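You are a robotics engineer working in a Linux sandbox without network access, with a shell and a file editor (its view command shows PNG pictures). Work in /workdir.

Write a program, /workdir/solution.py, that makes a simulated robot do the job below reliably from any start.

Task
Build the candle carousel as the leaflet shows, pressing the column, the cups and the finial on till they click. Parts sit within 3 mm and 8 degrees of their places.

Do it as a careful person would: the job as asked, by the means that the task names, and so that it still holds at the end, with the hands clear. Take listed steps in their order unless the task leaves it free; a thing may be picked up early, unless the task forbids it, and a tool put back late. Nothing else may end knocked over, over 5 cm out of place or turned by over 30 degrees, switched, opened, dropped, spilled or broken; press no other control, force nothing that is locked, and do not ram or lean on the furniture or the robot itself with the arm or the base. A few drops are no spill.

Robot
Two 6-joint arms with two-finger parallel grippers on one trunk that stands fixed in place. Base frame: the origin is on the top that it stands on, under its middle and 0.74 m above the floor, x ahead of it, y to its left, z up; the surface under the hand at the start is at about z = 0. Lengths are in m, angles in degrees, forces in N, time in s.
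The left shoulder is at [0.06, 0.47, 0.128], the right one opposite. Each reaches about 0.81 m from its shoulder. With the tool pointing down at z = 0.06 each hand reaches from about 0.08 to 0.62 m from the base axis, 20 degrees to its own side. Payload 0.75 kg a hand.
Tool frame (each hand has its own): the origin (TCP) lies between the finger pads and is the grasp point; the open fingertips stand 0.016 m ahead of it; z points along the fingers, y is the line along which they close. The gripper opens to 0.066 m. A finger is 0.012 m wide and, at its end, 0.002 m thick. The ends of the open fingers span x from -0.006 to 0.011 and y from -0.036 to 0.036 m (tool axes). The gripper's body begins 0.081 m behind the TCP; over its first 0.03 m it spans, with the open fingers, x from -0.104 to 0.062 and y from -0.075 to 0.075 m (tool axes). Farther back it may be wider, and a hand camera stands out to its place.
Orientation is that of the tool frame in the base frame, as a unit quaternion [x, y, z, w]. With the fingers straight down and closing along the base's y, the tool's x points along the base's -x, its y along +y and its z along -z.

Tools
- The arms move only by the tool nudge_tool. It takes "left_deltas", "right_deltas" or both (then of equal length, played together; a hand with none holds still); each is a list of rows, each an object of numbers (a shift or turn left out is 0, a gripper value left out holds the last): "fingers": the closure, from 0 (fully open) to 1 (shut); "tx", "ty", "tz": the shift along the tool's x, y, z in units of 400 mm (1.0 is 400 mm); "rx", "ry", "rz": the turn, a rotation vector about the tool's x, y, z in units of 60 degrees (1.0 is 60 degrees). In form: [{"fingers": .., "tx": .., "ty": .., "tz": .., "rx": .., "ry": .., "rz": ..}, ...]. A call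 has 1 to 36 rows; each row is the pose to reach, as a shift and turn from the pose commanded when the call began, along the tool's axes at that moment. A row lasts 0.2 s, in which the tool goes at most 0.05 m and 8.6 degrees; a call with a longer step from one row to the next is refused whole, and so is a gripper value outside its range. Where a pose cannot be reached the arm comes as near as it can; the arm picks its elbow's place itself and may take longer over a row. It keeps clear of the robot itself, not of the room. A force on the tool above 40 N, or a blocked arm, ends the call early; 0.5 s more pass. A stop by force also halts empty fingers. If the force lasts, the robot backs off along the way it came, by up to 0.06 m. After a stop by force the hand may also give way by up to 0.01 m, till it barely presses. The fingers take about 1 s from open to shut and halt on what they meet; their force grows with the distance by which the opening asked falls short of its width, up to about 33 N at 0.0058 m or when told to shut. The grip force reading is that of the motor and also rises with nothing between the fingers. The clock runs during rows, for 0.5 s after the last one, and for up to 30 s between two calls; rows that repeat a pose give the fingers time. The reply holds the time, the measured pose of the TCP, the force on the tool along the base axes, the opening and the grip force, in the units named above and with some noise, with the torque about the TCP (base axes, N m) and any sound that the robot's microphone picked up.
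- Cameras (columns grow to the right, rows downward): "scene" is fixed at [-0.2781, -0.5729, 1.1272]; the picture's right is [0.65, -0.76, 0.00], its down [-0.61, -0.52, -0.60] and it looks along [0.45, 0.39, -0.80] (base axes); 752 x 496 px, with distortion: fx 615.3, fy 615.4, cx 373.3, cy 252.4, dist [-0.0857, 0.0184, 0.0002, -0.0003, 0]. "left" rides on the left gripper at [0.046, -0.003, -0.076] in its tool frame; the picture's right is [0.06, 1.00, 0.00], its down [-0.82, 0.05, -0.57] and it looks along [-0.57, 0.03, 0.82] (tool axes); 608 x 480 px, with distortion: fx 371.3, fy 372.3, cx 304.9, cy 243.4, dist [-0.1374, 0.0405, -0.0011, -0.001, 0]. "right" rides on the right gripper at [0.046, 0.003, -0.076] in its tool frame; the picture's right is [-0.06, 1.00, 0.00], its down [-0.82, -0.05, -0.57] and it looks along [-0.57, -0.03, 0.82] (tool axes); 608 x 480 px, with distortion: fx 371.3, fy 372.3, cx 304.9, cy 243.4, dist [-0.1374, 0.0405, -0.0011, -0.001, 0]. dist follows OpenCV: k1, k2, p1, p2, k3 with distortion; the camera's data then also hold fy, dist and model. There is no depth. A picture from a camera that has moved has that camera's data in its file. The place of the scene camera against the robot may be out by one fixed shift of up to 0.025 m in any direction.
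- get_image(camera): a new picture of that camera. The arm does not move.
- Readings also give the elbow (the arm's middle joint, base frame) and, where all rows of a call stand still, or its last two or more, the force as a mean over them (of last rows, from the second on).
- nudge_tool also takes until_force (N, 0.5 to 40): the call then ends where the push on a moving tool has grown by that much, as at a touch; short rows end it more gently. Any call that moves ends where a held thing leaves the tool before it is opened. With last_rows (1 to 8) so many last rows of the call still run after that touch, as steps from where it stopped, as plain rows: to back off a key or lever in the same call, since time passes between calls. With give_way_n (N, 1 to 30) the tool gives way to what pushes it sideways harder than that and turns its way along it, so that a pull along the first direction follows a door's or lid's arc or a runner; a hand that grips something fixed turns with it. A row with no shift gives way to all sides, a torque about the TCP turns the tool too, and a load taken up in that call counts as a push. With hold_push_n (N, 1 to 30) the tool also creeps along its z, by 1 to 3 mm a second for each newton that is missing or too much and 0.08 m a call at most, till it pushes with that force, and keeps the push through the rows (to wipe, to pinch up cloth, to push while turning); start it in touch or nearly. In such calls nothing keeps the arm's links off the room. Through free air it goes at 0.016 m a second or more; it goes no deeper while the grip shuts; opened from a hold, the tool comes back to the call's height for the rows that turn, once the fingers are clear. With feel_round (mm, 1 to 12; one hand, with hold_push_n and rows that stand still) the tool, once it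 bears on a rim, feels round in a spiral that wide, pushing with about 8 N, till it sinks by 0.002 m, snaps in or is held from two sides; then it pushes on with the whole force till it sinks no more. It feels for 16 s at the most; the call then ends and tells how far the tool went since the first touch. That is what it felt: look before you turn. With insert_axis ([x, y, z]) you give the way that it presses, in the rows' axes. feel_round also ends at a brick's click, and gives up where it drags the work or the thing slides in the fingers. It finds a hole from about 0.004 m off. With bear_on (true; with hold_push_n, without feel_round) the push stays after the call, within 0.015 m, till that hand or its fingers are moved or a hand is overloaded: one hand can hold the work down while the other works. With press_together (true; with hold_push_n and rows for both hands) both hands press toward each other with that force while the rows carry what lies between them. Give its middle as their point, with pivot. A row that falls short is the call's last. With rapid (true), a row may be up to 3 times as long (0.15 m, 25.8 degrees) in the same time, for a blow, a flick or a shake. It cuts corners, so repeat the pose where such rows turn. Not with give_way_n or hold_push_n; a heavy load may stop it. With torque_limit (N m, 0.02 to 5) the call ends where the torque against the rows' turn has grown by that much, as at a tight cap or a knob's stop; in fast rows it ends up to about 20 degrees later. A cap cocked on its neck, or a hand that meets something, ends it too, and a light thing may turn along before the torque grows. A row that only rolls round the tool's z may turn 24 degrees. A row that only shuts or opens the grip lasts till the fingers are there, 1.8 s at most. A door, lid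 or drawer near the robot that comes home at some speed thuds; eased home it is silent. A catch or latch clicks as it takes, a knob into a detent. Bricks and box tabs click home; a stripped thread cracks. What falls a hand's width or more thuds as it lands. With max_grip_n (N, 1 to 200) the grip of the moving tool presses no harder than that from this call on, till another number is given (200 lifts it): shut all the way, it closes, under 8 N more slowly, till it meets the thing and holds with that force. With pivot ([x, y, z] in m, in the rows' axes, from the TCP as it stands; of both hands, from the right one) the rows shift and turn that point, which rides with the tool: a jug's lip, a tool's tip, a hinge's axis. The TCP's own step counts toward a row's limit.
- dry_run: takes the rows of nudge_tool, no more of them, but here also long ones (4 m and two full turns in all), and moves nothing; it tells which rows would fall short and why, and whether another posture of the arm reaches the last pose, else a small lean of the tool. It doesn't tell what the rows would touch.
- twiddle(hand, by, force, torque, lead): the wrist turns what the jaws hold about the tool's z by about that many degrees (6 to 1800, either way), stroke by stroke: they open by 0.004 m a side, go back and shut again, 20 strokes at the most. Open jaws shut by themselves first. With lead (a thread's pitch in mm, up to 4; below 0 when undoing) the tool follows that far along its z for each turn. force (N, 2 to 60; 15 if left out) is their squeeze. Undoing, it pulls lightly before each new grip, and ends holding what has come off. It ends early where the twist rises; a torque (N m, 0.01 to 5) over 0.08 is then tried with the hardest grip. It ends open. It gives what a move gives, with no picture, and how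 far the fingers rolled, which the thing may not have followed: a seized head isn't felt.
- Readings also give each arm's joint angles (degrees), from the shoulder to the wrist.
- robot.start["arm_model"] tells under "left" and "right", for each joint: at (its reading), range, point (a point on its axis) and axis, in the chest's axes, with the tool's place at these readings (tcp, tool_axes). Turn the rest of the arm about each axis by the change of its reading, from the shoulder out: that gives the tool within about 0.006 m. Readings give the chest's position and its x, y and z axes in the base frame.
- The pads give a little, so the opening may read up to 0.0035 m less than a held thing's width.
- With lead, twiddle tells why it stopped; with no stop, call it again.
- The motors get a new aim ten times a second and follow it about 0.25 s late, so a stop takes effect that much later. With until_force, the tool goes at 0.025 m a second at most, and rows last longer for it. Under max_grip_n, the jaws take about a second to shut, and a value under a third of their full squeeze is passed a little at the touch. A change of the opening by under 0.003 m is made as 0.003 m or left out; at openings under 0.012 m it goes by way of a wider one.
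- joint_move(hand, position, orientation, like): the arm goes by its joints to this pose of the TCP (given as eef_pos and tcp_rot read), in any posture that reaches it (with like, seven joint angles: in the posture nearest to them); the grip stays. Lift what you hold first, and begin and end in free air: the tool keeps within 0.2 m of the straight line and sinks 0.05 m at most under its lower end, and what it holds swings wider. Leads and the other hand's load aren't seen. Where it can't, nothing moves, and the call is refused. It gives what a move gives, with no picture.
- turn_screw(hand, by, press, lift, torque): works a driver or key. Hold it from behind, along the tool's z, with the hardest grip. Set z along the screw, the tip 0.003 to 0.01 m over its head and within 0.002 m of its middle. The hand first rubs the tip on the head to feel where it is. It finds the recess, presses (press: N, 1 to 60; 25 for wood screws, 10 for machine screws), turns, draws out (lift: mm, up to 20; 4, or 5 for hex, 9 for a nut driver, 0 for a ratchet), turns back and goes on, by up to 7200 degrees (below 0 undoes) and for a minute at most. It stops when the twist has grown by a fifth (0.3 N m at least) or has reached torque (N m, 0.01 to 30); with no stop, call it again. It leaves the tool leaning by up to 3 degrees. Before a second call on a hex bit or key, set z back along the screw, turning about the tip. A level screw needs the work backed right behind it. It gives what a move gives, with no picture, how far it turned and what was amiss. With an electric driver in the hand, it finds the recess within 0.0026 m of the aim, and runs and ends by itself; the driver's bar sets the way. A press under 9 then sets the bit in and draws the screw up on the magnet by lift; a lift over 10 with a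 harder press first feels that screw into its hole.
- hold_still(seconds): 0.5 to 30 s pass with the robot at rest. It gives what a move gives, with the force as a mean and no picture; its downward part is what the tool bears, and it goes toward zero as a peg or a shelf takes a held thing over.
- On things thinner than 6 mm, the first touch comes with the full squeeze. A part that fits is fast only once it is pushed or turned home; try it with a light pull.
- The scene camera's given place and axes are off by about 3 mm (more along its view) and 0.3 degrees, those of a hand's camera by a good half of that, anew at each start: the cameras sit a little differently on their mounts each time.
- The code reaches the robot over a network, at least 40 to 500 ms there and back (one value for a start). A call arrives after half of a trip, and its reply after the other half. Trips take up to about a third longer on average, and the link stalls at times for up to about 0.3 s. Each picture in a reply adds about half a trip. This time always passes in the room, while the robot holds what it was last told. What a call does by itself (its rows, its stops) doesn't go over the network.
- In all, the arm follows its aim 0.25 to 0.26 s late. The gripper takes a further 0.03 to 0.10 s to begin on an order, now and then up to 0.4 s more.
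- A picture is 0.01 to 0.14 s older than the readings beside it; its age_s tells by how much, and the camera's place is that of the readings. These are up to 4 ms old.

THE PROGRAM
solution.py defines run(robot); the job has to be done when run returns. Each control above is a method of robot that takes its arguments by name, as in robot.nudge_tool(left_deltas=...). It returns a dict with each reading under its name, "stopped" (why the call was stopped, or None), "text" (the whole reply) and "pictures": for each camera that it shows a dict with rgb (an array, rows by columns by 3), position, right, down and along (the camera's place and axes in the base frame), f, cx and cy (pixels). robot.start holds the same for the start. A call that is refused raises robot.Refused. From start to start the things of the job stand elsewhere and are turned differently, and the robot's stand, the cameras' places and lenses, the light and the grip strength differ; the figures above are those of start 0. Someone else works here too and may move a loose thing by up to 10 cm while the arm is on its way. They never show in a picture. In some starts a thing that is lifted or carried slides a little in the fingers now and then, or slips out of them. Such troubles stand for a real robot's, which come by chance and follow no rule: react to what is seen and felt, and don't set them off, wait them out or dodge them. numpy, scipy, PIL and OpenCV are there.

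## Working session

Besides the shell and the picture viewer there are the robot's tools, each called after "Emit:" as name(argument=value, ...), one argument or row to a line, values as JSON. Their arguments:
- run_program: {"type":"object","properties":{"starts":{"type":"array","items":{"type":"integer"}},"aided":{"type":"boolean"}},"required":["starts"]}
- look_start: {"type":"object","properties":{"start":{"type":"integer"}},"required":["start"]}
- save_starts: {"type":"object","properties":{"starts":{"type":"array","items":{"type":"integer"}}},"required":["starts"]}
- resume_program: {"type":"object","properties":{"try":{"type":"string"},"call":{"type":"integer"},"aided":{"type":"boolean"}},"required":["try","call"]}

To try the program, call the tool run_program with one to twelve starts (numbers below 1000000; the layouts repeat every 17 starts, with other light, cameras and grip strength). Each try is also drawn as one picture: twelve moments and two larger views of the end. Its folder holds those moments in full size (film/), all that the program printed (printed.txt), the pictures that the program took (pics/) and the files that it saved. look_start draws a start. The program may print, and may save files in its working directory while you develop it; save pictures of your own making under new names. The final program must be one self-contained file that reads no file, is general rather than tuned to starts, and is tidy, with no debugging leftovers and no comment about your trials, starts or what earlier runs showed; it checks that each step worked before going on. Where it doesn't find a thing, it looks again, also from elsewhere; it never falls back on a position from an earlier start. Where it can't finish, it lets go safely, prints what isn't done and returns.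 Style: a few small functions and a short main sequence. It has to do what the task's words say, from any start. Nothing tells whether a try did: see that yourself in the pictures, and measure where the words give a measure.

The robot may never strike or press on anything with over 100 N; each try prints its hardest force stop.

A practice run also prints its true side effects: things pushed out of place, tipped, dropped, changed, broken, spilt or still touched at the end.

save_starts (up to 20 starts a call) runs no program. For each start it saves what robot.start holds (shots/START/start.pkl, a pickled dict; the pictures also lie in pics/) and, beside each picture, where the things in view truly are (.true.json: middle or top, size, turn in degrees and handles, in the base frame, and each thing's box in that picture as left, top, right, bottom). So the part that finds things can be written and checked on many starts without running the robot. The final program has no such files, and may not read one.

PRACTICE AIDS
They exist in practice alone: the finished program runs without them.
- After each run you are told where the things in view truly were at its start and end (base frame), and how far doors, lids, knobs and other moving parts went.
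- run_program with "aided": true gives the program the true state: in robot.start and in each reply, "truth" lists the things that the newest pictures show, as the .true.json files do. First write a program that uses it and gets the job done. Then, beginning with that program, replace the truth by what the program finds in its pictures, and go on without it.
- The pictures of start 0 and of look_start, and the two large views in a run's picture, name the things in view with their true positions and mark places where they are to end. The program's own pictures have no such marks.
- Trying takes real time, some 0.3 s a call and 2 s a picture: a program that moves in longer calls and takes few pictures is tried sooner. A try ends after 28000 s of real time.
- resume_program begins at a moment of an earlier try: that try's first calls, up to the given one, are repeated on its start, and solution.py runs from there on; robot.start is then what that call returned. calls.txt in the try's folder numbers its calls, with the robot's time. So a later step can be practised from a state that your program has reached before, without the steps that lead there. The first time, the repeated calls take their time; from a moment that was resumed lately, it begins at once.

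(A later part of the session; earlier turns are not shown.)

```bash
cd /workdir/src; cat p2.py p3.py
```

```text
# ------------------------------------------------------------------ shapes

def box(xs, ys, zs):
    """Corners of a box given in millimetres."""
    return np.array(list(itertools.product(xs, ys, zs))) * MM


def lathe(*profile):
    """Convex pieces of a turned part given as (height, radius) in millimetres."""
    rings = [ring(radius * MM, height * MM, 32) for height, radius in profile]
    return [np.r_[low, high] for low, high in zip(rings, rings[1:])]


def skin(pieces, pitch):
    """Points spread over the faces of convex pieces."""
    points = []
    for piece in pieces:
        for corners in piece[ConvexHull(piece, qhull_options="QJ").simplices]:
            count = int(norm(corners - np.roll(corners, 1, 0), axis=1).max() / pitch) + 1
            shares = [(a, b, count - a - b) for a in range(count + 1) for b in range(count + 1 - a)]
            points.append(np.array(shares) @ corners / count)
    points = np.concatenate(pieces + points)
    return points[np.unique((points / pitch).round(), axis=0, return_index=True)[1]]


FINGER = np.r_[box((-3, 8.5), (0, 2), (16,)), box((-22, 28), (2, 26), (-46,)), box((-17, 23), (2, 30), (-72,))]
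FINGERTIPS = box((8.2,), (33, -33), (16,))
FINGER_SKIN = np.r_[FINGER, skin([FINGER], 5 * MM)]
HAND_SKIN = skin([box((-18, 22), (-75, 75), (-98, -72)), box((-36, 18), (-25, 25), (-135, -85)),
                  np.r_[box((-104,), (-28, 28), (-96,)), box((-114,), (-28, 28), (-119,)),
                        box((-70, -36), (-28, 28), (-141, -110))],
                  box((22, 62), (-12, 12), (-95, -70)), box((-33, 33), (-35, 35), (-230, -130))], 12 * MM)
FOREARM_SKIN = skin([box((-32, 32), (-35, 35), (-40, 330))], 16 * MM)


def both_fingers(points, opening):
    return [(points + [0, opening / 2, 0]) * [1, side, 1] for side in (1, -1)]


def patch(radius, height):
    return ring(radius * MM, height * MM, 24)


def lying(*tilts):
    return tuple((lean, 0, 0) for lean in tilts)


@dataclass(eq=False)
class Kind:
    """What one kind of part looks like, in a frame at the middle of its seat with z up."""
    name: str
    colour: tuple                                   # hue, saturation and brightness ranges
    body: list                                      # convex pieces of that colour
    trim: list = field(default_factory=list)        # convex pieces of other colours
    bright: list = field(default_factory=list)      # flat patches that show brighter than their rim
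    dark: list = field(default_factory=list)        # flat patches that show darker than their rim
    period: float = 0                               # turn after which it looks the same; 0 if round
    rests: tuple = ((0, 0, 0),)                     # tilt, spin and height of the ways in which the kit holds it
    tumbles: tuple = ()                             # the same for all ways in which it can lie on a flat top

    def __post_init__(self):
        self.pieces = self.body + self.trim
        self.corners, self.skin = np.concatenate(self.pieces), skin(self.pieces, 6 * MM)
        self.middle = (np.concatenate(self.body).min(0) + np.concatenate(self.body).max(0)) / 2


BOARD = 0.012
PIN_TOPS = np.r_[[[0, 0, 0.036]], ring(0.084, 0.030, 5)]
HUB_HOLES = [turn("z", 30 + 60 * k) @ shift(0.031, 0, 0.018) for k in range(6)]
WALNUT = (10, 27, 0.4, 1, 0.12)
STAR_POINT = np.concatenate([box((x,), (-y, y), (21,)) for x, y in [(0, 0), (50.1, 36.4), (107, 14.8), (113.8, 5.9)]])
BLADE = np.concatenate([box((x,), (-y, y), (-0.7, 0.7))
                        for x, y in [(5.5, 6.1), (73.6, 21.9), (79.1, 19.4), (83.2, 10.5), (85, 3.5)]])

STAR = Kind("star base", WALNUT, [apply(turn("z", 72 * k), STAR_POINT) for k in range(5)],
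            bright=[patch(4 if k == 0 else 3, 0) + top for k, top in enumerate(PIN_TOPS)], period=72)
COLUMN = Kind("column", (25, 41, 0.42, 0.85, 0.3),
              lathe((0, 21), (9.7, 21), (16, 15), (26.3, 9.2), (49.8, 12.5), (85.5, 8.5), (133.7, 8.5),
                    (139.4, 10.4), (146.2, 5.4)),
              lathe((146.2, 1.5), (175.8, 1.5), (180, 0.3)), rests=lying(94.4), tumbles=lying(94.4, 0))
CUP = Kind("cup", (15, 65, 0.55, 1, 0.2),
           lathe((0, 10.9), (12, 10.9)) + lathe((12, 19), (13.5, 19)) + lathe((13.5, 10.3), (29, 10.3)),
           dark=[patch(8.4, 29)], rests=lying(0, 58), tumbles=lying(0, 58, 119, 180))
CANDLE = Kind("candle", (-12, 9, 0.5, 1, 0.25), lathe((0, 7), (62, 7), (70, 2)), lathe((70, 1), (78, 1)),
              rests=((0, 0, 0.008),), tumbles=lying(90, 0))
HUB = Kind("hub", WALNUT, lathe((0, 41.7), (17, 41.7)) + lathe((17, 9), (34, 9)), lathe((34, 3), (42, 3)),
           bright=[patch(3, 42)], dark=[apply(hole, box((-3.6, 3.6), (-3.6, 3.6), (-1.5,))) for hole in HUB_HOLES],
           period=60, tumbles=lying(0, 147))
VANE = Kind("vane", (38, 65, 0.15, 0.52, 0.6),
            [box((-5.5, 5.5), (-5.5, 5.5), (0, 22.7)), apply(shift(z=0.0075) @ turn("x", 30), BLADE)],
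            [box((-3.2, 3.2), (-3.2, 3.2), (-16, 0))], period=360, rests=((0, 0, 0.011),),
            tumbles=((90, 100, 0), (90, -100, 0), (146, 71, 0), (38, -70, 0)))
FINIAL = Kind("finial", (41, 62, 0.5, 1, 0.5), lathe((0, 9.1), (9.3, 9.2), (16.4, 11.2), (20.8, 10.9), (44.1, 1.2)),
              rests=lying(82.6), tumbles=lying(82.6, 0, 112.5))


# ------------------------------------------------------------------ vision

UNKNOWN, FAMILIAR = (6, 6, 5, 8, 8, 12), (3, 3, 2, 3, 3, 4)     # how far poses may be out, in mm and degrees


class View:
    """A hand camera's picture, freed of lens distortion, with the camera's true pose."""

    SIZE = np.array([656, 512])

    def __init__(self, picture, arm):
        self.arm, self.given, self.read = arm, camera_pose(picture), arm.read_pose()
        self.pose, self.focal = arm.true_camera(self.given), picture["f"]
        lens = np.array([[self.focal, 0, picture["cx"]], [0, picture["fy"], picture["cy"]], [0, 0, 1]])
        ideal = np.array([[self.focal, 0, self.SIZE[0] / 2], [0, self.focal, self.SIZE[1] / 2], [0, 0, 1]])
        maps = cv2.initUndistortRectifyMap(lens, np.array(picture["dist"]), None, ideal, self.SIZE, cv2.CV_32FC1)
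        self.rgb = cv2.remap(picture["rgb"], *maps, cv2.INTER_CUBIC, borderMode=cv2.BORDER_REPLICATE)
        self.clear = cv2.remap(np.ones(picture["rgb"].shape[:2], np.uint8), *maps, cv2.INTER_NEAREST)
        smooth = cv2.GaussianBlur(self.rgb, (0, 0), 0.7).astype(np.float32) / 255
        self.lab = cv2.cvtColor(smooth, cv2.COLOR_RGB2LAB) * np.float32([0.4, 1, 1])
        self.hsv, self.likenesses = cv2.cvtColor(smooth, cv2.COLOR_RGB2HSV), {}
        for finger in both_fingers(FINGER, arm.read("opening")):
            self.hide(apply(self.pose @ inv(arm.lens()), finger))

    def silhouette(self, piece):
        return cv2.convexHull(np.clip(self.project(piece), -2000, 2000).round().astype(np.int32))

    def hide(self, piece):
        cv2.fillConvexPoly(self.clear, self.silhouette(piece), 0)
        cv2.polylines(self.clear, [self.silhouette(piece)], True, 0, 8)

    def cover(self, pieces):
        """For each pixel, the top of the highest piece that it shows."""
        tops = np.full(self.clear.shape, -1, np.float32)
        for piece in sorted(pieces, key=lambda piece: piece[:, 2].max()):
            cv2.fillConvexPoly(tops, self.silhouette(piece), float(piece[:, 2].max()))
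        return tops

    def at(self, image, pixels):
        x, y = np.moveaxis(np.clip(pixels, 0, self.SIZE - 1).round().astype(int), -1, 0)
        return image[y, x]

    def shows(self, pixels):
        return (self.at(self.clear, pixels) > 0) & np.all((pixels > 3) & (pixels < self.SIZE - 4), -1)

    def likeness(self, kind):
        """How much each pixel has the colour of that kind of part, from 0 to 1."""
        if kind not in self.likenesses:
            hue_low, hue_high, pale, vivid, dim = kind.colour
            hue, saturation, value = wrap(self.hsv[..., 0]), self.hsv[..., 1], self.hsv[..., 2]
            inside = [(hue - hue_low) / 6, (hue_high - hue) / 6, (saturation - pale) / 0.15,
                      (vivid - saturation) / 0.15 + (vivid == 1), (value - dim) / 0.15]
            self.likenesses[kind] = np.clip(np.min(inside, axis=0) + 0.5, 0, 1).astype(np.float32)
        return self.likenesses[kind]

    def project(self, points):
        local = (points - self.pose[:3, 3]) @ self.pose[:3, :3]
        return local[..., :2] / np.maximum(local[..., 2:], 0.005) * self.focal + self.SIZE / 2

    def project_held(self, points):
        return self.project(apply(self.pose @ inv(self.arm.lens()), points))

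    def on_plane(self, pixels, z):
        rays = np.c_[(pixels - self.SIZE / 2) / self.focal, np.ones(len(pixels))] @ self.pose[:3, :3].T
        return self.pose[:3, 3] + rays * (z - self.pose[2, 3]) / np.minimum(rays[:, 2:], -1e-6)


def pin_spots(view):
    """Middles of the small bright spots that lie on reddish wood."""
    red, green, blue = np.moveaxis(view.rgb.astype(np.float32), 2, 0)
    excess = green - cv2.morphologyEx(cv2.GaussianBlur(green, (0, 0), 1), cv2.MORPH_OPEN, np.ones((23, 23)))
    peak = cv2.dilate(cv2.GaussianBlur(excess, (0, 0), 1.5), np.ones((21, 21)))
    bright = (excess > 0.55 * peak) & (peak > 35) & (red > 0.95 * blue)
    count, labels, stats, centres = cv2.connectedComponentsWithStats(bright.astype(np.uint8))
    wood = (red > 1.2 * green) & (view.clear > 0)
    spots = []
    for label in range(1, count):
        width, height, area = stats[label, 2:]
        if 12 < area < 500 and area > 0.45 * max(width, height) ** 2:
            spot = (labels == label).astype(np.uint8)
            around = cv2.dilate(spot, np.ones((13, 13))) > cv2.dilate(spot, np.ones((7, 7)))
            if wood[around].mean() > 0.7:
                spots.append(centres[label])
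    return np.reshape(spots, (-1, 2))


def fingertip_offset(views):
    """How far the open fingers, which show dark in all views of their camera, are from where they are taken to be."""
    grey = np.percentile([view.lab[..., 0] for view in views], 80, axis=0).astype(np.float32)
    window, corners = np.mgrid[-22:22:0.25, -22:22:0.25].T, []
    for guess, inward in zip(views[0].project_held(FINGERTIPS), (-1, 1)):
        levels = sample(grey, guess + window)
        dark = window[levels < np.percentile(levels, [3, 60]).mean()]
        corners.append(guess + dark[np.argmax(dark @ [inward, -1])])
    fit = least_squares(lambda offset: (views[0].project_held(FINGERTIPS + offset) - corners).ravel(), np.zeros(3))
    return fit.x if abs(fit.fun).max() < 2 and norm(fit.x) < 5 * MM else np.zeros(3)


def sample(image, pixels):
    pixels = pixels.astype(np.float32)
    return cv2.remap(image, pixels[..., 0], pixels[..., 1], cv2.INTER_LINEAR, borderMode=cv2.BORDER_REPLICATE)


def outline(view, pieces, gap=3.0):
    """Points on the rim that these convex pieces show together, with its outward normals in the picture."""
    points, normals, hulls = [np.zeros((0, 3))], [np.zeros((0, 2))], []
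    for corners in pieces:
        pixels = np.clip(view.project(corners), -2000, 2000)
        starts = cv2.convexHull(pixels.astype(np.float32), returnPoints=False).ravel()
        ends = np.roll(starts, -1)
        sides = pixels[ends] - pixels[starts]
        lengths = norm(sides, axis=1) + 1e-9
        outward = sides[:, ::-1] * [1, -1] / lengths[:, None]
        hulls.append((outward, (outward * pixels[starts]).sum(1)))
        along = np.arange(gap / 2, lengths.sum(), gap)
        side = np.searchsorted(lengths.cumsum(), along)
        rest = ((lengths.cumsum()[side] - along) / lengths[side])[:, None]
        points.append(corners[starts[side]] * rest + corners[ends[side]] * (1 - rest))
        normals.append(outward[side])
    points, normals = np.concatenate(points), np.concatenate(normals)
    beyond = view.project(points) + 0.7 * normals
    free = np.ones(len(points), bool)
    for outward, offsets in hulls:
        free &= (beyond @ outward.T - offsets).max(1) > 0
    return points[free], normals[free]


def find_edges(view, likeness, points, normals, polarity, reach):
    """How far out the best edge lies from each outline point, in pixels, and how strong it is."""
    offsets = np.arange(-reach - 2, reach + 2.1, 0.5)
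    lines = view.project(points)[:, None] + normals[:, None] * offsets[:, None]
    colours, alike, offsets = sample(view.lab, lines), sample(likeness, lines), offsets[2:-2]
    change = colours[:, :-4] - colours[:, 4:]
    strength = np.maximum(polarity * change[..., 0], 0) if polarity else norm(change, axis=2)
    favour = np.exp(-0.4 * (offsets / reach) ** 2) * (1 if polarity else 1 + 0.8 * (alike[:, :-4] - alike[:, 4:]))
    best, rows = np.clip((strength * favour).argmax(1), 2, len(offsets) - 3), np.arange(len(points))
    before, peak, after = (strength[rows, best + step] for step in (-2, 0, 2))
    return offsets[best] + np.clip(0.5 * (before - after) / np.minimum(before - 2 * peak + after, -1e-6), -1, 1), peak


def edge_clues(view, members, screens, reach):
    """Visible outline points of (kind, pose) pairs with their normals, gaps to the nearest edge and polarity."""
    cover = view.cover(screens + [piece for kind, pose in members for piece in placed(pose, kind.pieces)])
    clues, total = [np.zeros((0, 8))], 1
    for kind, pose in members:
        for pieces, polarity in [(kind.pieces, 0), (kind.bright, 1), (kind.dark, -1)]:
            points, normals = outline(view, placed(pose, pieces))
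            pixels = view.project(points)
            shown = view.shows(pixels) & (view.at(cover, pixels + 2.5 * normals) < points[:, 2] + 1.5 * MM)
            points, normals, total = points[shown], normals[shown], total + len(points)
            if len(points):
                gaps, strengths = find_edges(view, view.likeness(kind), points, normals, polarity, reach)
                clues.append(np.c_[points, normals, gaps, strengths, np.full(len(gaps), polarity)])
    return np.concatenate(clues), total


def fit_outlines(views, members, frame, spread, reaches, screens=(), mark_weight=1):
    """Finds the motion that lays the outlines of (kind, pose) pairs on the edges in the pictures.

    spread tells how far they may be out: shifts in millimetres and turns in degrees about the frame's axes.
    Gives the motion, the share of the visible outline that was found, and the share that is visible."""
    spread, state = np.array(spread) * [MM, MM, MM, 1, 1, 1], np.zeros(7)

    def change(values):
        return frame @ motion(values[:6] * spread) @ inv(frame)

    for reach in reaches:
        nudges = np.array([change(state + 0.01 * unit) for unit in np.eye(7)[:6]]) @ inv(change(state))
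        moved, rows, total = [(kind, change(state) @ pose) for kind, pose in members], [], 0
        for view in views:
            clues, count = edge_clues(view, moved, list(screens), reach)
            points, normals, gaps, strengths, marks = np.split(clues, [3, 5, 6, 7], axis=1)
            slopes = ((view.project(apply(nudges, points)) - view.project(points)) * normals).sum(2).T / 0.01
            rows.append(np.c_[slopes, 0.3 * (marks == 0), gaps, (strengths > 2.5) * np.where(marks, mark_weight, 1)])
            total += count
        slopes, gaps, weights = np.split(np.concatenate(rows), [7, 8], axis=1)
        gaps, weights, step = gaps[:, 0] - slopes[:, 6] * state[6], weights[:, 0], np.zeros(7)
        for width in np.linspace(reach, 0.4 * reach, 5):
            trust = weights / (1 + ((gaps - slopes @ step) / width) ** 2) ** 2 / (0.7 * reach) ** 2
            step = np.linalg.solve(slopes.T * trust @ slopes + np.eye(7), slopes.T * trust @ gaps - state)
        state += step
    found = (abs(gaps - slopes @ step) < 1) & (weights > 0)
    return change(state), found.sum() / max(len(found), 20), len(found) / total


def fit_pose(views, kind, pose, spread, reaches=(8, 5, 3, 2, 2), screens=()):
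    """Fits one part about its middle; gives its pose and the shares of its outline found and visible."""
    middle = shift(*apply(pose, [kind.middle])[0])
    change, share, shown = fit_outlines(views, [(kind, pose)], middle, spread, reaches, screens)
    return change @ pose, share, shown


def at_rest(kind, rest, yaw):
    """The pose of a part that lies in one of its ways with its middle over the origin."""
    lean, spin, height = rest
    pose = turn("z", yaw) @ turn("y", lean) @ turn("z", spin) @ shift(*-kind.middle)
    return shift(z=height - apply(pose, kind.corners)[:, 2].min()) @ pose


def guesses(view, kind, rests, floor):
    """Rough poses at which the part's outline encloses its colour, the best first."""
    likeness, found = view.likeness(kind), []
    patches = cv2.morphologyEx(((likeness > 0.5) & (view.clear > 0)).astype(np.uint8), cv2.MORPH_OPEN, np.ones((3, 3)))
    count, labels, stats, centres = cv2.connectedComponentsWithStats(cv2.dilate(patches, np.ones((5, 5))))
    rests = [at_rest(kind, rest, yaw) for rest in rests
             for yaw in np.arange(0, 360 if rest[0] % 180 else kind.period or 1, 10)]
    for label in 1 + np.flatnonzero(stats[1:, 4] > 250):
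        seeds = np.argwhere(labels[::3, ::3] == label)[:, ::-1] * 3.0
        for rest in rests:
            height = floor + apply(rest, [kind.middle])[0, 2]
            centre = view.on_plane(centres[[label]], height)[0]
            if norm(centre - view.pose[:3, 3]) > 0.55:
                break
            points, normals = outline(view, placed(shift(*centre[:2], floor) @ rest, kind.body))
            picks = np.linspace(0, len(points) - 1, 40).astype(int)
            rim = seeds[:, None] + view.project(points[picks]) - centres[label]
            shown = view.shows(rim)
            contrast = sample(likeness, rim - 3 * normals[picks]) - sample(likeness, rim + 4 * normals[picks])
            scores = (contrast * shown).sum(1) / np.maximum(shown.sum(1), 32)
            for best in np.argsort(-scores)[:30]:
                if scores[best] > 0.35:
                    found.append((scores[best], shift(*view.on_plane(seeds[[best]], height)[0, :2], floor) @ rest))
    return distinct(kind, found, 0.8)


def distinct(kind, scored, alike=-2):
    """Of (score, pose) pairs, the best ones that lie apart or whose axes are less alike than this."""
    kept = []
    for score, pose in sorted(scored, key=lambda pair: -pair[0]):
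        if all(norm(apply(pose - other, [kind.middle])[0, :2]) > 0.025 or pose[:3, 2] @ other[:3, 2] < alike
               for _, other in kept):
            kept.append((score, pose))
    return kept


def sightings(view, kind, rests, floor=0.009):
    """(score, pose) of each part of one kind that a picture seems to show."""
    found = []
    for score, guess in guesses(view, kind, rests, floor)[:14]:
        pose, share, shown = fit_pose([view], kind, guess, UNKNOWN)
        if share > 0.6 and shown > 0.5:
            found.append((share * shown + 0.3 * score, pose))
    return found


def confirmed(views, kind, found):
    """Poses of the sightings that hold up in all pictures which show them, the surest first."""
    poses = []
    for score, pose in distinct(kind, found):
        shares = np.array([view.shows(view.project(apply(pose, kind.corners))).mean() for view in views])
        seeing = [view for view, share in zip(views, shares) if share >= min(0.6, shares.max())]
        pose, share, _ = fit_pose(seeing, kind, pose, UNKNOWN, reaches=(10, 8, 5, 3, 2, 2))
        if share > 0.6 and score + share > 1.4:
            poses.append((score + share, pose))
    return [pose for _, pose in distinct(kind, poses)]
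```

```bash
cd /workdir/src; cat p4.py p5.py
```

```text
# ---------------------------------------------------------------- planning

PARKED = np.array([0.0, -45, 120, 0, 90, 0])
ROOMY, TIGHT = 10 * MM, 2 * MM


class Relief:
    """A height map of what stands on the table, in cells of one millimetre."""

    CORNER, CELLS = np.array([0, -0.7]), np.array([750, 1400])

    def __init__(self, pieces, floor, leaflet):
        slope = 1.9 * (np.arange(self.CELLS[0]) * MM - leaflet)
        self.heights = np.tile(np.maximum(floor, slope), (self.CELLS[1], 1)).astype(np.float32)
        posts = [ring(radius, height, 12) + [x, y, 0] for x, y, radius, height in
                 [(0.02, 0, 0.06, 1), (0.06, 0.47, 0.1, 0.17), (0.06, -0.47, 0.1, 0.17)]]
        for piece in sorted(pieces + posts, key=lambda piece: piece[:, 2].max()):
            outline = cv2.convexHull(((piece[:, :2] - self.CORNER) / MM).round().astype(np.int32))
            cv2.fillConvexPoly(self.heights, outline, float(max(piece[:, 2].max(), floor)))
        self.heights = np.maximum(self.heights, slope.astype(np.float32))
        self.grown = {}

    def under(self, points, margin):
        if margin not in self.grown:
            self.grown[margin] = cv2.dilate(self.heights, np.ones((2 * round(margin / MM) + 1,) * 2))
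        x, y = np.moveaxis(np.clip((points[..., :2] - self.CORNER) / MM + 0.5, 0, self.CELLS - 1).astype(int), -1, 0)
        return self.grown[margin][y, x]

    def clears(self, points, margin):
        return np.all(points[..., 2] > self.under(points, margin) + margin, -1)

    def admits(self, arm, joints, opening, margin=ROOMY, load=None):
        """Which of these joint angles are within range and keep the arm and its load off everything."""
        joints = np.atleast_2d(joints)
        free = in_range(joints)
        frames = arm.frames(joints[free])
        tips = np.concatenate(both_fingers(FINGER_SKIN, opening) + ([] if load is None else [load]))
        free[free] = (self.clears(apply(frames[:, -1], tips), margin)
                      & self.clears(apply(frames[:, -1], HAND_SKIN), min(ROOMY, 2.5 * margin))
                      & self.clears(apply(frames[:, 2], FOREARM_SKIN), ROOMY))
        return free


def joint_effort(joints, other):
    return norm((joints - other) * [2, 2, 1.5, 1, 1, 0.6], axis=-1)


def travel(arm, relief, goal):
    """Moves to joint angles by a free way, straight if it can, else by raised detours."""
    arm.resume_aim()
    start, opening, dice = np.clip(arm.joints(), *JOINT_RANGE), arm.read("opening"), np.random.default_rng(0)
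    routes, load = [np.array([start, goal])], arm.load and arm.load.skin()
    for size in np.linspace(2, 35, 250):
        detours = start + np.outer(np.sort(dice.random(2)), goal - start)
        detours += size * (dice.normal(0, 0.5, (2, 6)) * [0.5, 1, 1, 1, 1, 1] - [0, 0.7, 0, 0, 0, 0])
        routes.append(np.vstack([start, np.clip(detours, *JOINT_RANGE), goal]))
    for margin in (2 * ROOMY, ROOMY, TIGHT):
        for route in routes:
            path = subdivide(route, 1.5)
            heights = arm.frames(path)[:, -1, 2, 3]
            ends = np.minimum(joint_effort(path, start), joint_effort(path, goal)) < 8
            if (heights.min() > min(heights[0] - 0.005, heights[-1] - 0.005, 0.12)
                    and relief.admits(arm, path[~ends][::4], opening, margin, load).all()
                    and relief.admits(arm, path[~ends], opening, margin, load).all()
                    and relief.admits(arm, path[ends][1:-1], opening, TIGHT, load).all()):
                return arm.follow(path[1:], rest=1)
    raise Setback(f"the {arm.side} arm has no free way")


def viewpoints(arm, point, distance, azimuths, slants):
    """Joint angles from which the camera sees a point, just above the gap between the fingers."""
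    sight = arm.lens() @ turn("x", 10) @ shift(z=distance)
    tools = pointing_down(azimuths, slants - 25)
    tools[:, :3, 3] = point - tools[:, :3, :3] @ sight[:3, 3]
    return arm.solve(tools)


def look_at(arm, relief, point, distance, skip=0):
    """Takes a picture of a point from above; skip asks for another side than the handiest."""
    azimuths, slants = np.mgrid[0:360:15, -40:41:10].reshape(2, -1)
    joints = viewpoints(arm, point, distance, azimuths, slants)
    usable = np.flatnonzero(relief.admits(arm, joints, arm.read("opening"), 2 * ROOMY))
    if not len(usable):
        raise Setback(f"the {arm.side} arm cannot look there")
    costs = joint_effort(joints[usable], arm.joints()) + 4 * abs(slants[usable])
    travel(arm, relief, joints[usable[np.argsort(costs)[7 * skip % len(usable)]]])
    return arm.look()


# ------------------------------------------------------------- calibration

def match_pins(view, spots, yaw):
    """Finds the star's pin pattern, turned about as yaw says: its pose, pin numbers and pixels."""
    places = view.on_plane(spots, BOARD + PIN_TOPS[1, 2])
    best = None
    for centre, outer in itertools.product(view.on_plane(spots, BOARD + PIN_TOPS[0, 2]), places):
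        scale = norm((outer - centre)[:2]) / 0.084
        if abs(scale - 1) < 0.2:
            star = shift(*centre[:2], BOARD) @ turn("z", yaw + wrap(heading(outer - centre) - yaw, 72))
            gaps = norm(apply(star, PIN_TOPS * scale)[:, None, :2] - places[:, :2], axis=2)
            seen = np.flatnonzero(gaps.min(1) < 0.018)
            score = len(seen) - 20 * gaps.min(1)[seen].sum()
            if len(seen) >= 4 and (best is None or score > best[0]):
                best = score, star, seen, spots[gaps.argmin(1)[seen]]
    return best and best[1:]


def fit_calibration(arms, views, matches, star):
    """Adjusts the arms' errors, the views' poses and the star's pose to the pins matched."""
    def adopt(values):
        for arm, errors in zip(arms, values[3:].reshape(len(arms), -1)):
            arm.errors = errors * ERROR_SPREAD
            own = [view for view in views if view.arm is arm]
            for view, camera in zip(own, arm.true_camera(np.array([view.given for view in own]))):
                view.pose = camera
        return star @ shift(*values[:2] * 0.01) @ turn("z", values[2])

    def misfits(values):
        tops = apply(adopt(values), PIN_TOPS)
        gaps = [(view.project(tops[match[0]]) - match[1]).ravel() for view, match in zip(views, matches) if match]
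        return np.concatenate(gaps + [0.3 * values[3:]])

    values = np.zeros(3 + len(arms) * len(ERROR_SPREAD))
    for loss in ("soft_l1", "cauchy"):
        values = least_squares(misfits, values, loss=loss, max_nfev=40).x
    return adopt(values)


def spot_star(arms, relief):
    for skip, y, arm in itertools.product(range(3), (0, 0.12, -0.12), arms):
        view = look_at(arm, relief, [0.3, y, 0.04], 0.3, skip)
        match = match_pins(view, pin_spots(view), 0)
        if match and len(match[1]) >= 5:
            return match[0], arm
        travel(arm, relief, PARKED)
    raise Setback("the star base is not to be seen")


def varied_viewpoints(arm, relief, point, count):
    dice = np.random.default_rng(0)
    joints = np.concatenate([viewpoints(arm, point, distance, dice.uniform(0, 360, 200), dice.uniform(-45, 45, 200))
                             for distance in (0.22, 0.26, 0.31)])
    joints = joints[relief.admits(arm, joints, 0.066, 2 * ROOMY) & (joints[:, 4] > 20)]
    chosen = [0]
    while len(chosen) < count:
        chosen.append(joint_effort(joints[:, None], joints[chosen]).min(1).argmax())
    return sorted(joints[chosen], key=lambda angles: angles[5])


def calibrate(arms, relief):
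    """Learns how each arm truly stands from many views of the star's pins; gives the star's pose."""
    star, first = spot_star(arms, relief)
    views = []
    for arm, count in [(first, 12), (arms[arms[0] is first], 12), (first, 1)]:
        for joints in varied_viewpoints(arm, relief, star[:3, 3] + [0, 0, 0.03], count):
            travel(arm, relief, joints)
            views.append(arm.look())
        travel(arm, relief, PARKED)
    for arm in arms:
        arm.align([view for view in views if view.arm is arm])
    spots = [pin_spots(view) for view in views]
    matches = [match_pins(view, own, heading(star[:, 0])) for view, own in zip(views, spots)]
    star = fit_calibration(arms, views, [match and match[1:] for match in matches], star)
    matches = []
    for view, own in zip(views, spots):
        gaps = norm(view.project(apply(star, PIN_TOPS))[:, None] - np.r_[own, [[-99, -99]]], axis=2)
        seen = np.flatnonzero(gaps.min(1) < 2.5)
        matches.append((seen, own[gaps.argmin(1)[seen]]) if len(seen) >= 3 else None)
    if not matches[-1] or matches.count(None) > 4:
        raise Setback("the views of the star base do not agree")
    star = fit_calibration(arms, views, matches, star)
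    for arm in arms:
        arm.jaws = arm.jaws @ shift(*fingertip_offset([view for view in views if view.arm is arm]))
    return star


# ------------------------------------------------------------ the workshop

STOCK = {COLUMN: 1, CUP: 5, CANDLE: 5, HUB: 1, VANE: 6, FINIAL: 1}
BOARD_EDGES, LEAFLET = (-0.122, 0.2), 0.213     # along x from the star's place on the board
DROOP = 2.6                                     # how far a vane hangs in its hole, and the hub tips under a push


class Part:
    """A part or the seat for one; with a host, it moves along with that."""

    def __init__(self, kind, offset, host=None):
        self.kind, self.offset, self.host = kind, offset, host

    @property
    def pose(self):
        return self.host.pose @ self.offset if self.host else self.offset

    @pose.setter
    def pose(self, pose):
        self.offset = inv(self.host.pose) @ pose if self.host else pose

    def middle(self):
        return apply(self.pose, [self.kind.middle])[0]

    def pieces(self):
        return placed(self.pose, self.kind.pieces + self.kind.bright)

    def skin(self):
        return apply(self.pose, self.kind.skin)

    def floor(self):
        return min(BOARD, self.skin()[:, 2].min())

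    def rides_on(self, other):
        return self is other or (self.host is not None and self.host.rides_on(other))


def leaflet_steps(star):
    """The seats on the star base, step by step."""
    column = Part(COLUMN, shift(z=0.022), star)
    cups = [Part(CUP, shift(*top[:2], 0.022), star) for top in PIN_TOPS[1:]]
    hub = Part(HUB, shift(z=0.152), column)
    return [[column], cups, [Part(CANDLE, shift(z=0.0135), cup) for cup in cups], [hub],
            [Part(VANE, hole @ turn("y", DROOP), hub) for hole in HUB_HOLES], [Part(FINIAL, shift(z=0.034), hub)]]


def loose_part(kind, pose):
    """A part at this pose; a round one is turned so that its y axis is level."""
    return Part(kind, pose if kind.period else shift(*pose[:3, 3]) @ turn("z", heading(pose[:, 2])) @ turn("y", tilt(pose)))


def racks_under(parts):
    """The racks that hold the rows of standing candles and vanes."""
    standing = [part for part in parts if part.kind in (CANDLE, VANE) and tilt(part.pose) < 20]
    racks = []
    for one, other in itertools.combinations(standing, 2):
        along = (other.pose - one.pose)[:2, 3]
        if one.kind is other.kind and norm(along) < 0.07:
            corners = box((-24, norm(along) / MM + 24), (-24, 24), (0, 40))
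            racks.append(apply(shift(*one.pose[:2, 3]) @ turn("z", heading(along)), corners))
    return racks


class Workshop:
    """The two arms and all that is known of the things on the table."""

    def __init__(self, robot):
        self.arms, self.busy = [Arm(robot, "left"), Arm(robot, "right")], None
        self.star = Part(STAR, np.eye(4))
        self.steps = leaflet_steps(self.star)
        self.loose, self.built, self.racks = [], [], []
        self.kit = np.array([0.26, 0])      # where the star stood at first
        self.trouble_spot, self.stumbles, self.dice = None, 0, np.random.default_rng(0)

    def pieces(self, without=()):
        return self.racks + [piece for part in self.loose + self.built if part not in without for piece in part.pieces()]

    def relief(self, without=(), floor=BOARD):
        return Relief(self.pieces(without), floor, self.kit[0] + LEAFLET)

    def lookout(self):
        """A relief that leaves room for things which are not known, or not where they were."""
        towers = [ring(0.05, part.skin()[:, 2].max(), 12) + [*part.middle()[:2], 0] for part in self.built]
        return Relief(towers + self.pieces(), 0.11, self.kit[0] + LEAFLET)

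    def use(self, arm):
        """Parks the other arm, so that only one at a time is over the work."""
        if self.busy not in (arm, None):
            travel(self.busy, self.relief(), PARKED)
        self.busy = arm

    def look(self, point, skip=0, side=None):
        """Takes a picture of a point with an empty hand, by preference the one on that side."""
        arm = min(self.arms, key=lambda arm: (arm.load is not None, arm.sign * (side or point[1])))
        self.use(arm)
        return look_at(arm, self.lookout(), point, 0.3, skip)

    def missing(self, kind):
        return STOCK[kind] - sum(part.kind is kind for part in self.loose + self.built + [
            arm.load for arm in self.arms if arm.load])

    def free(self, seats):
        return [seat for seat in seats if seat not in self.built]


def search_spots(shop):
    """Points to look at and from which side, those round the place of the last trouble first."""
    spots = [np.array([x, shop.kit[1] + y, 0.03]) for y in (0.07, 0.2, 0.33, -0.07, -0.2, -0.33, -0.44)
             for x in shop.kit[0] + np.array([-0.09, 0.11])]
    if shop.trouble_spot is not None:
        near = np.r_[shop.trouble_spot[:2], 0.03]
        yield from [(near, 0), (near, 3)]
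        spots.sort(key=lambda spot: norm(spot - near))
    for skip, spot in itertools.product(range(3), spots):
        yield spot + [0.02 * skip, 0.04 * (skip % 2), 0], skip


def search(shop):
    """Looks over the table, from other sides if need be, till no part is missing."""
    views, found, known = [], {kind: [] for kind in STOCK if shop.missing(kind)}, list(shop.loose)
    for spot, skip in search_spots(shop):
        if len(views) != 1 and not any(shop.missing(kind) for kind in found):
            return
        with contextlib.suppress(Setback):
            views.append(shop.look(spot, skip))
            for piece in [piece for part in known + shop.built[1:] for piece in part.pieces()]:
                views[-1].hide(piece)
            shop.loose = list(known)
            for kind in found:
                found[kind] += sightings(views[-1], kind, kind.rests)
                for floor in (0.009, 0.035) if skip or shop.trouble_spot is not None else ():
                    found[kind] += sightings(views[-1], kind, kind.tumbles, floor)
                for part in [loose_part(kind, pose) for pose in confirmed(views, kind, found[kind])]:
                    if shop.missing(kind) and part.middle()[0] < shop.kit[0] + LEAFLET + 0.02 and all(
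                            norm(part.middle() - other.middle()) > 0.02 for other in shop.loose + shop.built[1:]):
                        shop.loose.append(part)
            say("search", spot, skip, [kind.name for kind in found if shop.missing(kind)], [show(p.pose) for p in shop.loose[len(known):]] if known else "")


# ------------------------------------------------------------ choosing moves

@dataclass
class Handling:
    """How a kind of part is taken and fitted."""
    holds: tuple        # millimetres along its axis where the pads take it, and ahead of the tool's origin
    width: float        # its thickness there
    leans: tuple        # angles between the fingers and its axis at which it can be fitted, the best first
    entry: float        # how far above its seat it first touches
    inside: float       # and below which it has surely found its hole
    pushes: tuple       # newtons that are added to the touch: outside the hole and in it
    clicks: bool = False


LEANS = (0, -15, 15, -30, 30, -45, 45, -60, 60)
HANDLING = {
    COLUMN: Handling(((80, 7), (88, 7), (80, 10), (92, 10), (68, 10), (105, 10)), 0.018,
                     (-60, -52, -68, -45, -76, -85), 0.014, 0.01, (5, 45), True),
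    CUP: Handling(((24, 9), (5, 10)), 0.0206, LEANS[:7], 0.008, 0.0062, (10, 45), True),
    CANDLE: Handling(((50, 8), (50, 15)), 0.014, LEANS, 0.0155, 0.01, (2.5, 5)),
    HUB: Handling(((28, 9),), 0.018, LEANS[:7], 0.028, 0.02, (2.5, 7.5)),
    VANE: Handling(((19.5, 11), (19, 15)), 0.011, LEANS, 0.016, 0.0105, (2.5, 7.5)),
    FINIAL: Handling(((18.5, 10),), 0.022, LEANS + (-52, 52, -68, 68), 0.008, 0.003, (2.5, 2.5), True),
}
PAD, CAMERA = np.array([0.0028, 0, 0.011]), np.array([0.046, 0, -0.076])    # in the tool frame
SLACK, STAND_OFF, LIFT = 0.014, 0.055, 0.04
HANDY, UNFIT = 4, 100       # costs below which a move is made at once, and of a grip in which no part can be fitted


def fingers_fit(kind, tool):
    points = apply(tool, np.concatenate(both_fingers(skin([FINGER], 2 * MM), HANDLING[kind].width + 3 * MM)))
    hulls = [ConvexHull(piece).equations for piece in kind.pieces]
    return all((points @ hull[:, :3].T + hull[:, 3]).max(1).min() > 0 for hull in hulls)


@functools.cache
def grips(kind):
    """Tool poses in a part's frame, by hold and lean, then by turns that look the same, then by the others.

    Their ranks are worse where the camera looks along the part's axis or a vane's blade hides its peg."""
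    how, tools, ranks = HANDLING[kind], [], []
    spins = np.arange(0, 360, 90 if kind is VANE else 15).reshape(int(360 / (kind.period or 15)), -1)
    for (number, (height, depth)), lean in itertools.product(enumerate(how.holds), {*how.leans, *range(-165, 181, 15)}):
        tools.append(shift(z=height * MM) @ pointing_down(spins, lean) @ shift(-PAD[0], 0, -depth * MM))
        x, y, z = apply(tools[-1][0], [CAMERA])[:, 0].T
        blind = np.clip(1.5 - np.hypot(x, y) / abs(z) / 0.25, 0, 1)
        rank = 0.15 * number + (0.1 * how.leans.index(lean) if lean in how.leans else UNFIT)
        rank += 3 * np.maximum(blind, x > 0.01) if kind is VANE else 0.7 * blind
        ranks.append(np.where([fingers_fit(kind, tool) for tool in tools[-1][0]], rank, np.inf))
    usable = np.isfinite(ranks).any(1)
    return np.array(tools)[usable], np.array(ranks)[usable]


def awkwardness(arm, relief, kind, tools, slack=SLACK, margin=TIGHT):
    """What it costs to take or leave a part with each of these tool poses; infinite if it cannot be done."""
    shape, tools, opening = tools.shape[:-2], tools.reshape(-1, 4, 4), HANDLING[kind].width + slack
    joints = arm.solve(tools)
    usable, room = abs(tools[:, 2, 1]) < 0.35, np.full(joints.shape, np.inf)
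    for poses in (tools, tools @ shift(z=-0.02), tools @ shift(z=-STAND_OFF), shift(z=LIFT) @ tools):
        angles = arm.solve(poses)
        usable[usable] = relief.admits(arm, angles[usable], opening, margin)
        usable &= abs(angles - joints).max(1) < 40
        room = np.fmin(room, np.minimum(angles - JOINT_RANGE[0], JOINT_RANGE[1] - angles))
    costs = np.maximum(0, 1 - room / [10, 10, 20, 60, 20, 15]) ** 2 @ [1, 1, 2.5, 1, 1, 1] + 6 * abs(tools[:, 2, 1])
    for more, cost in [(4 * MM, 0.8), (8 * MM, 0.4)]:
        costs[usable] += cost * ~relief.admits(arm, arm.solve(shift(z=more) @ tools[usable]), opening, more)
    return np.where(usable, costs, np.inf).reshape(shape)


def grip_costs(shop, part):
    """The awkwardness of every grip on a part, for both arms; after setbacks, chance makes for other grips."""
    relief, tools = shop.relief([part], part.floor()), part.pose @ grips(part.kind)[0]
    costs = np.array([awkwardness(arm, relief, part.kind, tools) for arm in shop.arms])
    return costs + 0.6 * max(shop.stumbles - 1, 0) * shop.dice.random(costs.shape)


def placing_costs(shop, arm, place):
    """The awkwardness of leaving the load at a place as it is held, for its turns that look the same; and those."""
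    spins = turn("z", np.arange(0, 360, place.kind.period or 5))
    relief, tools = shop.relief(floor=place.floor()), place.pose @ spins @ inv(arm.load.pose)
    return np.minimum(awkwardness(arm, relief, place.kind, tools),
                      awkwardness(arm, relief, place.kind, tools, SLACK / 3, 0) + 1), spins


def best_move(kind, taking, leaving, fitting=True):
    """The cost, arm number and grip of the handiest way to bring a part from one place to another."""
    tools, ranks = grips(kind)
    ranks = np.where(np.isfinite(ranks) & (not fitting), 0, np.where(ranks < UNFIT, ranks, np.inf))
    costs = taking + (leaving.min(2) + ranks)[:, :, None]
    best = np.unravel_index(costs.argmin(), costs.shape)
    return costs[best], best[0], tools[best[1:]]


def resting_places(shop, kind):
    """Free places on the board where a part could be laid down, in random order."""
    relief = shop.relief(floor=0)
    for x, y, yaw in shop.dice.uniform([BOARD_EDGES[0], -0.3, 0], [BOARD_EDGES[1], 0.3, 360], (1200, 3)):
        rest = kind.tumbles[shop.dice.integers(len(kind.tumbles))]
        place = loose_part(kind, shift(*shop.kit + [x, y], BOARD) @ at_rest(kind, rest, yaw))
        span = place.skin()[:, 0] - shop.kit[0]
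        if (BOARD_EDGES[0] + 0.02 < span.min() and span.max() < BOARD_EDGES[1] - 0.02
                and relief.under(place.skin(), 2 * ROOMY).max() < 0.005):
            yield place


def detour(shop, later, part, seat, to_beat):
    """The best move of a part to a place from which it can go on to its seat, or at least lies more upright.

    later is the workshop as it will be when the part goes on. Gives the place, the arm's number and the grip."""
    kind, taking, leaving, options = part.kind, grip_costs(shop, part), grip_costs(later, seat), []
    places = [Part(kind, other.offset, other.host) for other in shop.free(sum(shop.steps, []))
              if other.kind is kind is CANDLE and other is not seat]
    for place in itertools.chain(places, resting_places(later, kind) if np.isfinite(taking).any() else ()):
        first, *move = best_move(kind, taking, grip_costs(shop, place), place.host is not None)
        if np.isfinite(first):
            second = best_move(kind, grip_costs(later, place), leaving)[0]
            if tilt(place.pose) < tilt(part.pose) - 25:
                second = min(second, 20 + tilt(place.pose) / 10)
            options.append((first + second + 3 * norm(place.middle() - part.middle()) + (not place.host), place, *move))
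        if sum(option[0] < 20 for option in options) > 11:
            break
    cost, *move = min(options, key=lambda option: option[0], default=[np.inf])
    say("detour", cost, to_beat, len(options))
    return move if cost < to_beat else None


def next_move(shop, seats):
    """Picks a loose part, where it goes, the arm's number and the grip; the hardest move comes first."""
    kind = seats[0].kind
    parts = [part for part in shop.loose if part.kind is kind]
    if not parts:
        raise Setback(f"no {kind.name} is to be seen")
    taking, leaving = [grip_costs(shop, part) for part in parts], [grip_costs(shop, seat) for seat in seats]
    moves = [[best_move(kind, one, other) for other in leaving] for one in taking]
    costs = np.minimum([[move[0] for move in row] for row in moves], UNFIT)
    pairs = zip(*linear_sum_assignment(costs))
    for p, s in sorted(pairs, key=lambda pair: (kind is VANE and costs[pair] > HANDY, -costs[pair])):
        if move := costs[p, s] > HANDY and detour(shop, shop, parts[p], seats[s], costs[p, s] + 1):
            return parts[p], *move
        if costs[p, s] < UNFIT:
            return parts[p], seats[s], *moves[p][s][1:]
    raise Setback(f"no hand can bring a {kind.name} to its seat")


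def finial_moves(shop):
    """A move that brings the finial to a handier place, if the fan or the leaflet would be in the way later."""
    *steps, vanes, (seat,) = shop.steps
    later = copy.copy(shop)
    later.built = [shop.star] + sum(steps, vanes) + [Part(VANE, turn("z", 30) @ vane.offset, vane.host) for vane in vanes]
    for part in [part for part in shop.loose if part.kind is FINIAL]:
        cost = best_move(FINIAL, grip_costs(later, part), grip_costs(later, seat))[0]
        if move := cost > HANDY and detour(shop, later, part, seat, min(cost + 1, 20)):
            yield part, *move


def fan_turn(shop, seats):
    """By how much the hub has to be turned for a vane to go in handily."""
    hub, offset, costs = seats[0].host, seats[0].host.offset, {}
    holding = [arm for arm in shop.arms if arm.load and arm.load.kind is VANE]
    taking = [grip_costs(shop, part) for part in shop.loose if part.kind is VANE and not holding]
    for angle in sorted(range(-180, 180, 15), key=abs):
        hub.offset = offset @ turn("z", angle)
        leaving = np.min([grip_costs(shop, seat) for seat in seats], axis=0) if taking else None
        costs[angle] = min([best_move(VANE, one, leaving)[0] for one in taking] + [UNFIT] + [
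            placing_costs(shop, arm, seat)[0].min() for arm in holding for seat in seats])
        if costs[0] < HANDY:
            break
    hub.offset = offset
    risks = {angle: min(max(costs.get(wrap(angle + step), 0) for step in (-15, 15)), 10) for angle in costs}
    return min(costs, key=lambda angle: costs[angle] + abs(angle) / 90 + bool(angle) * 0.3 * risks[angle])
```

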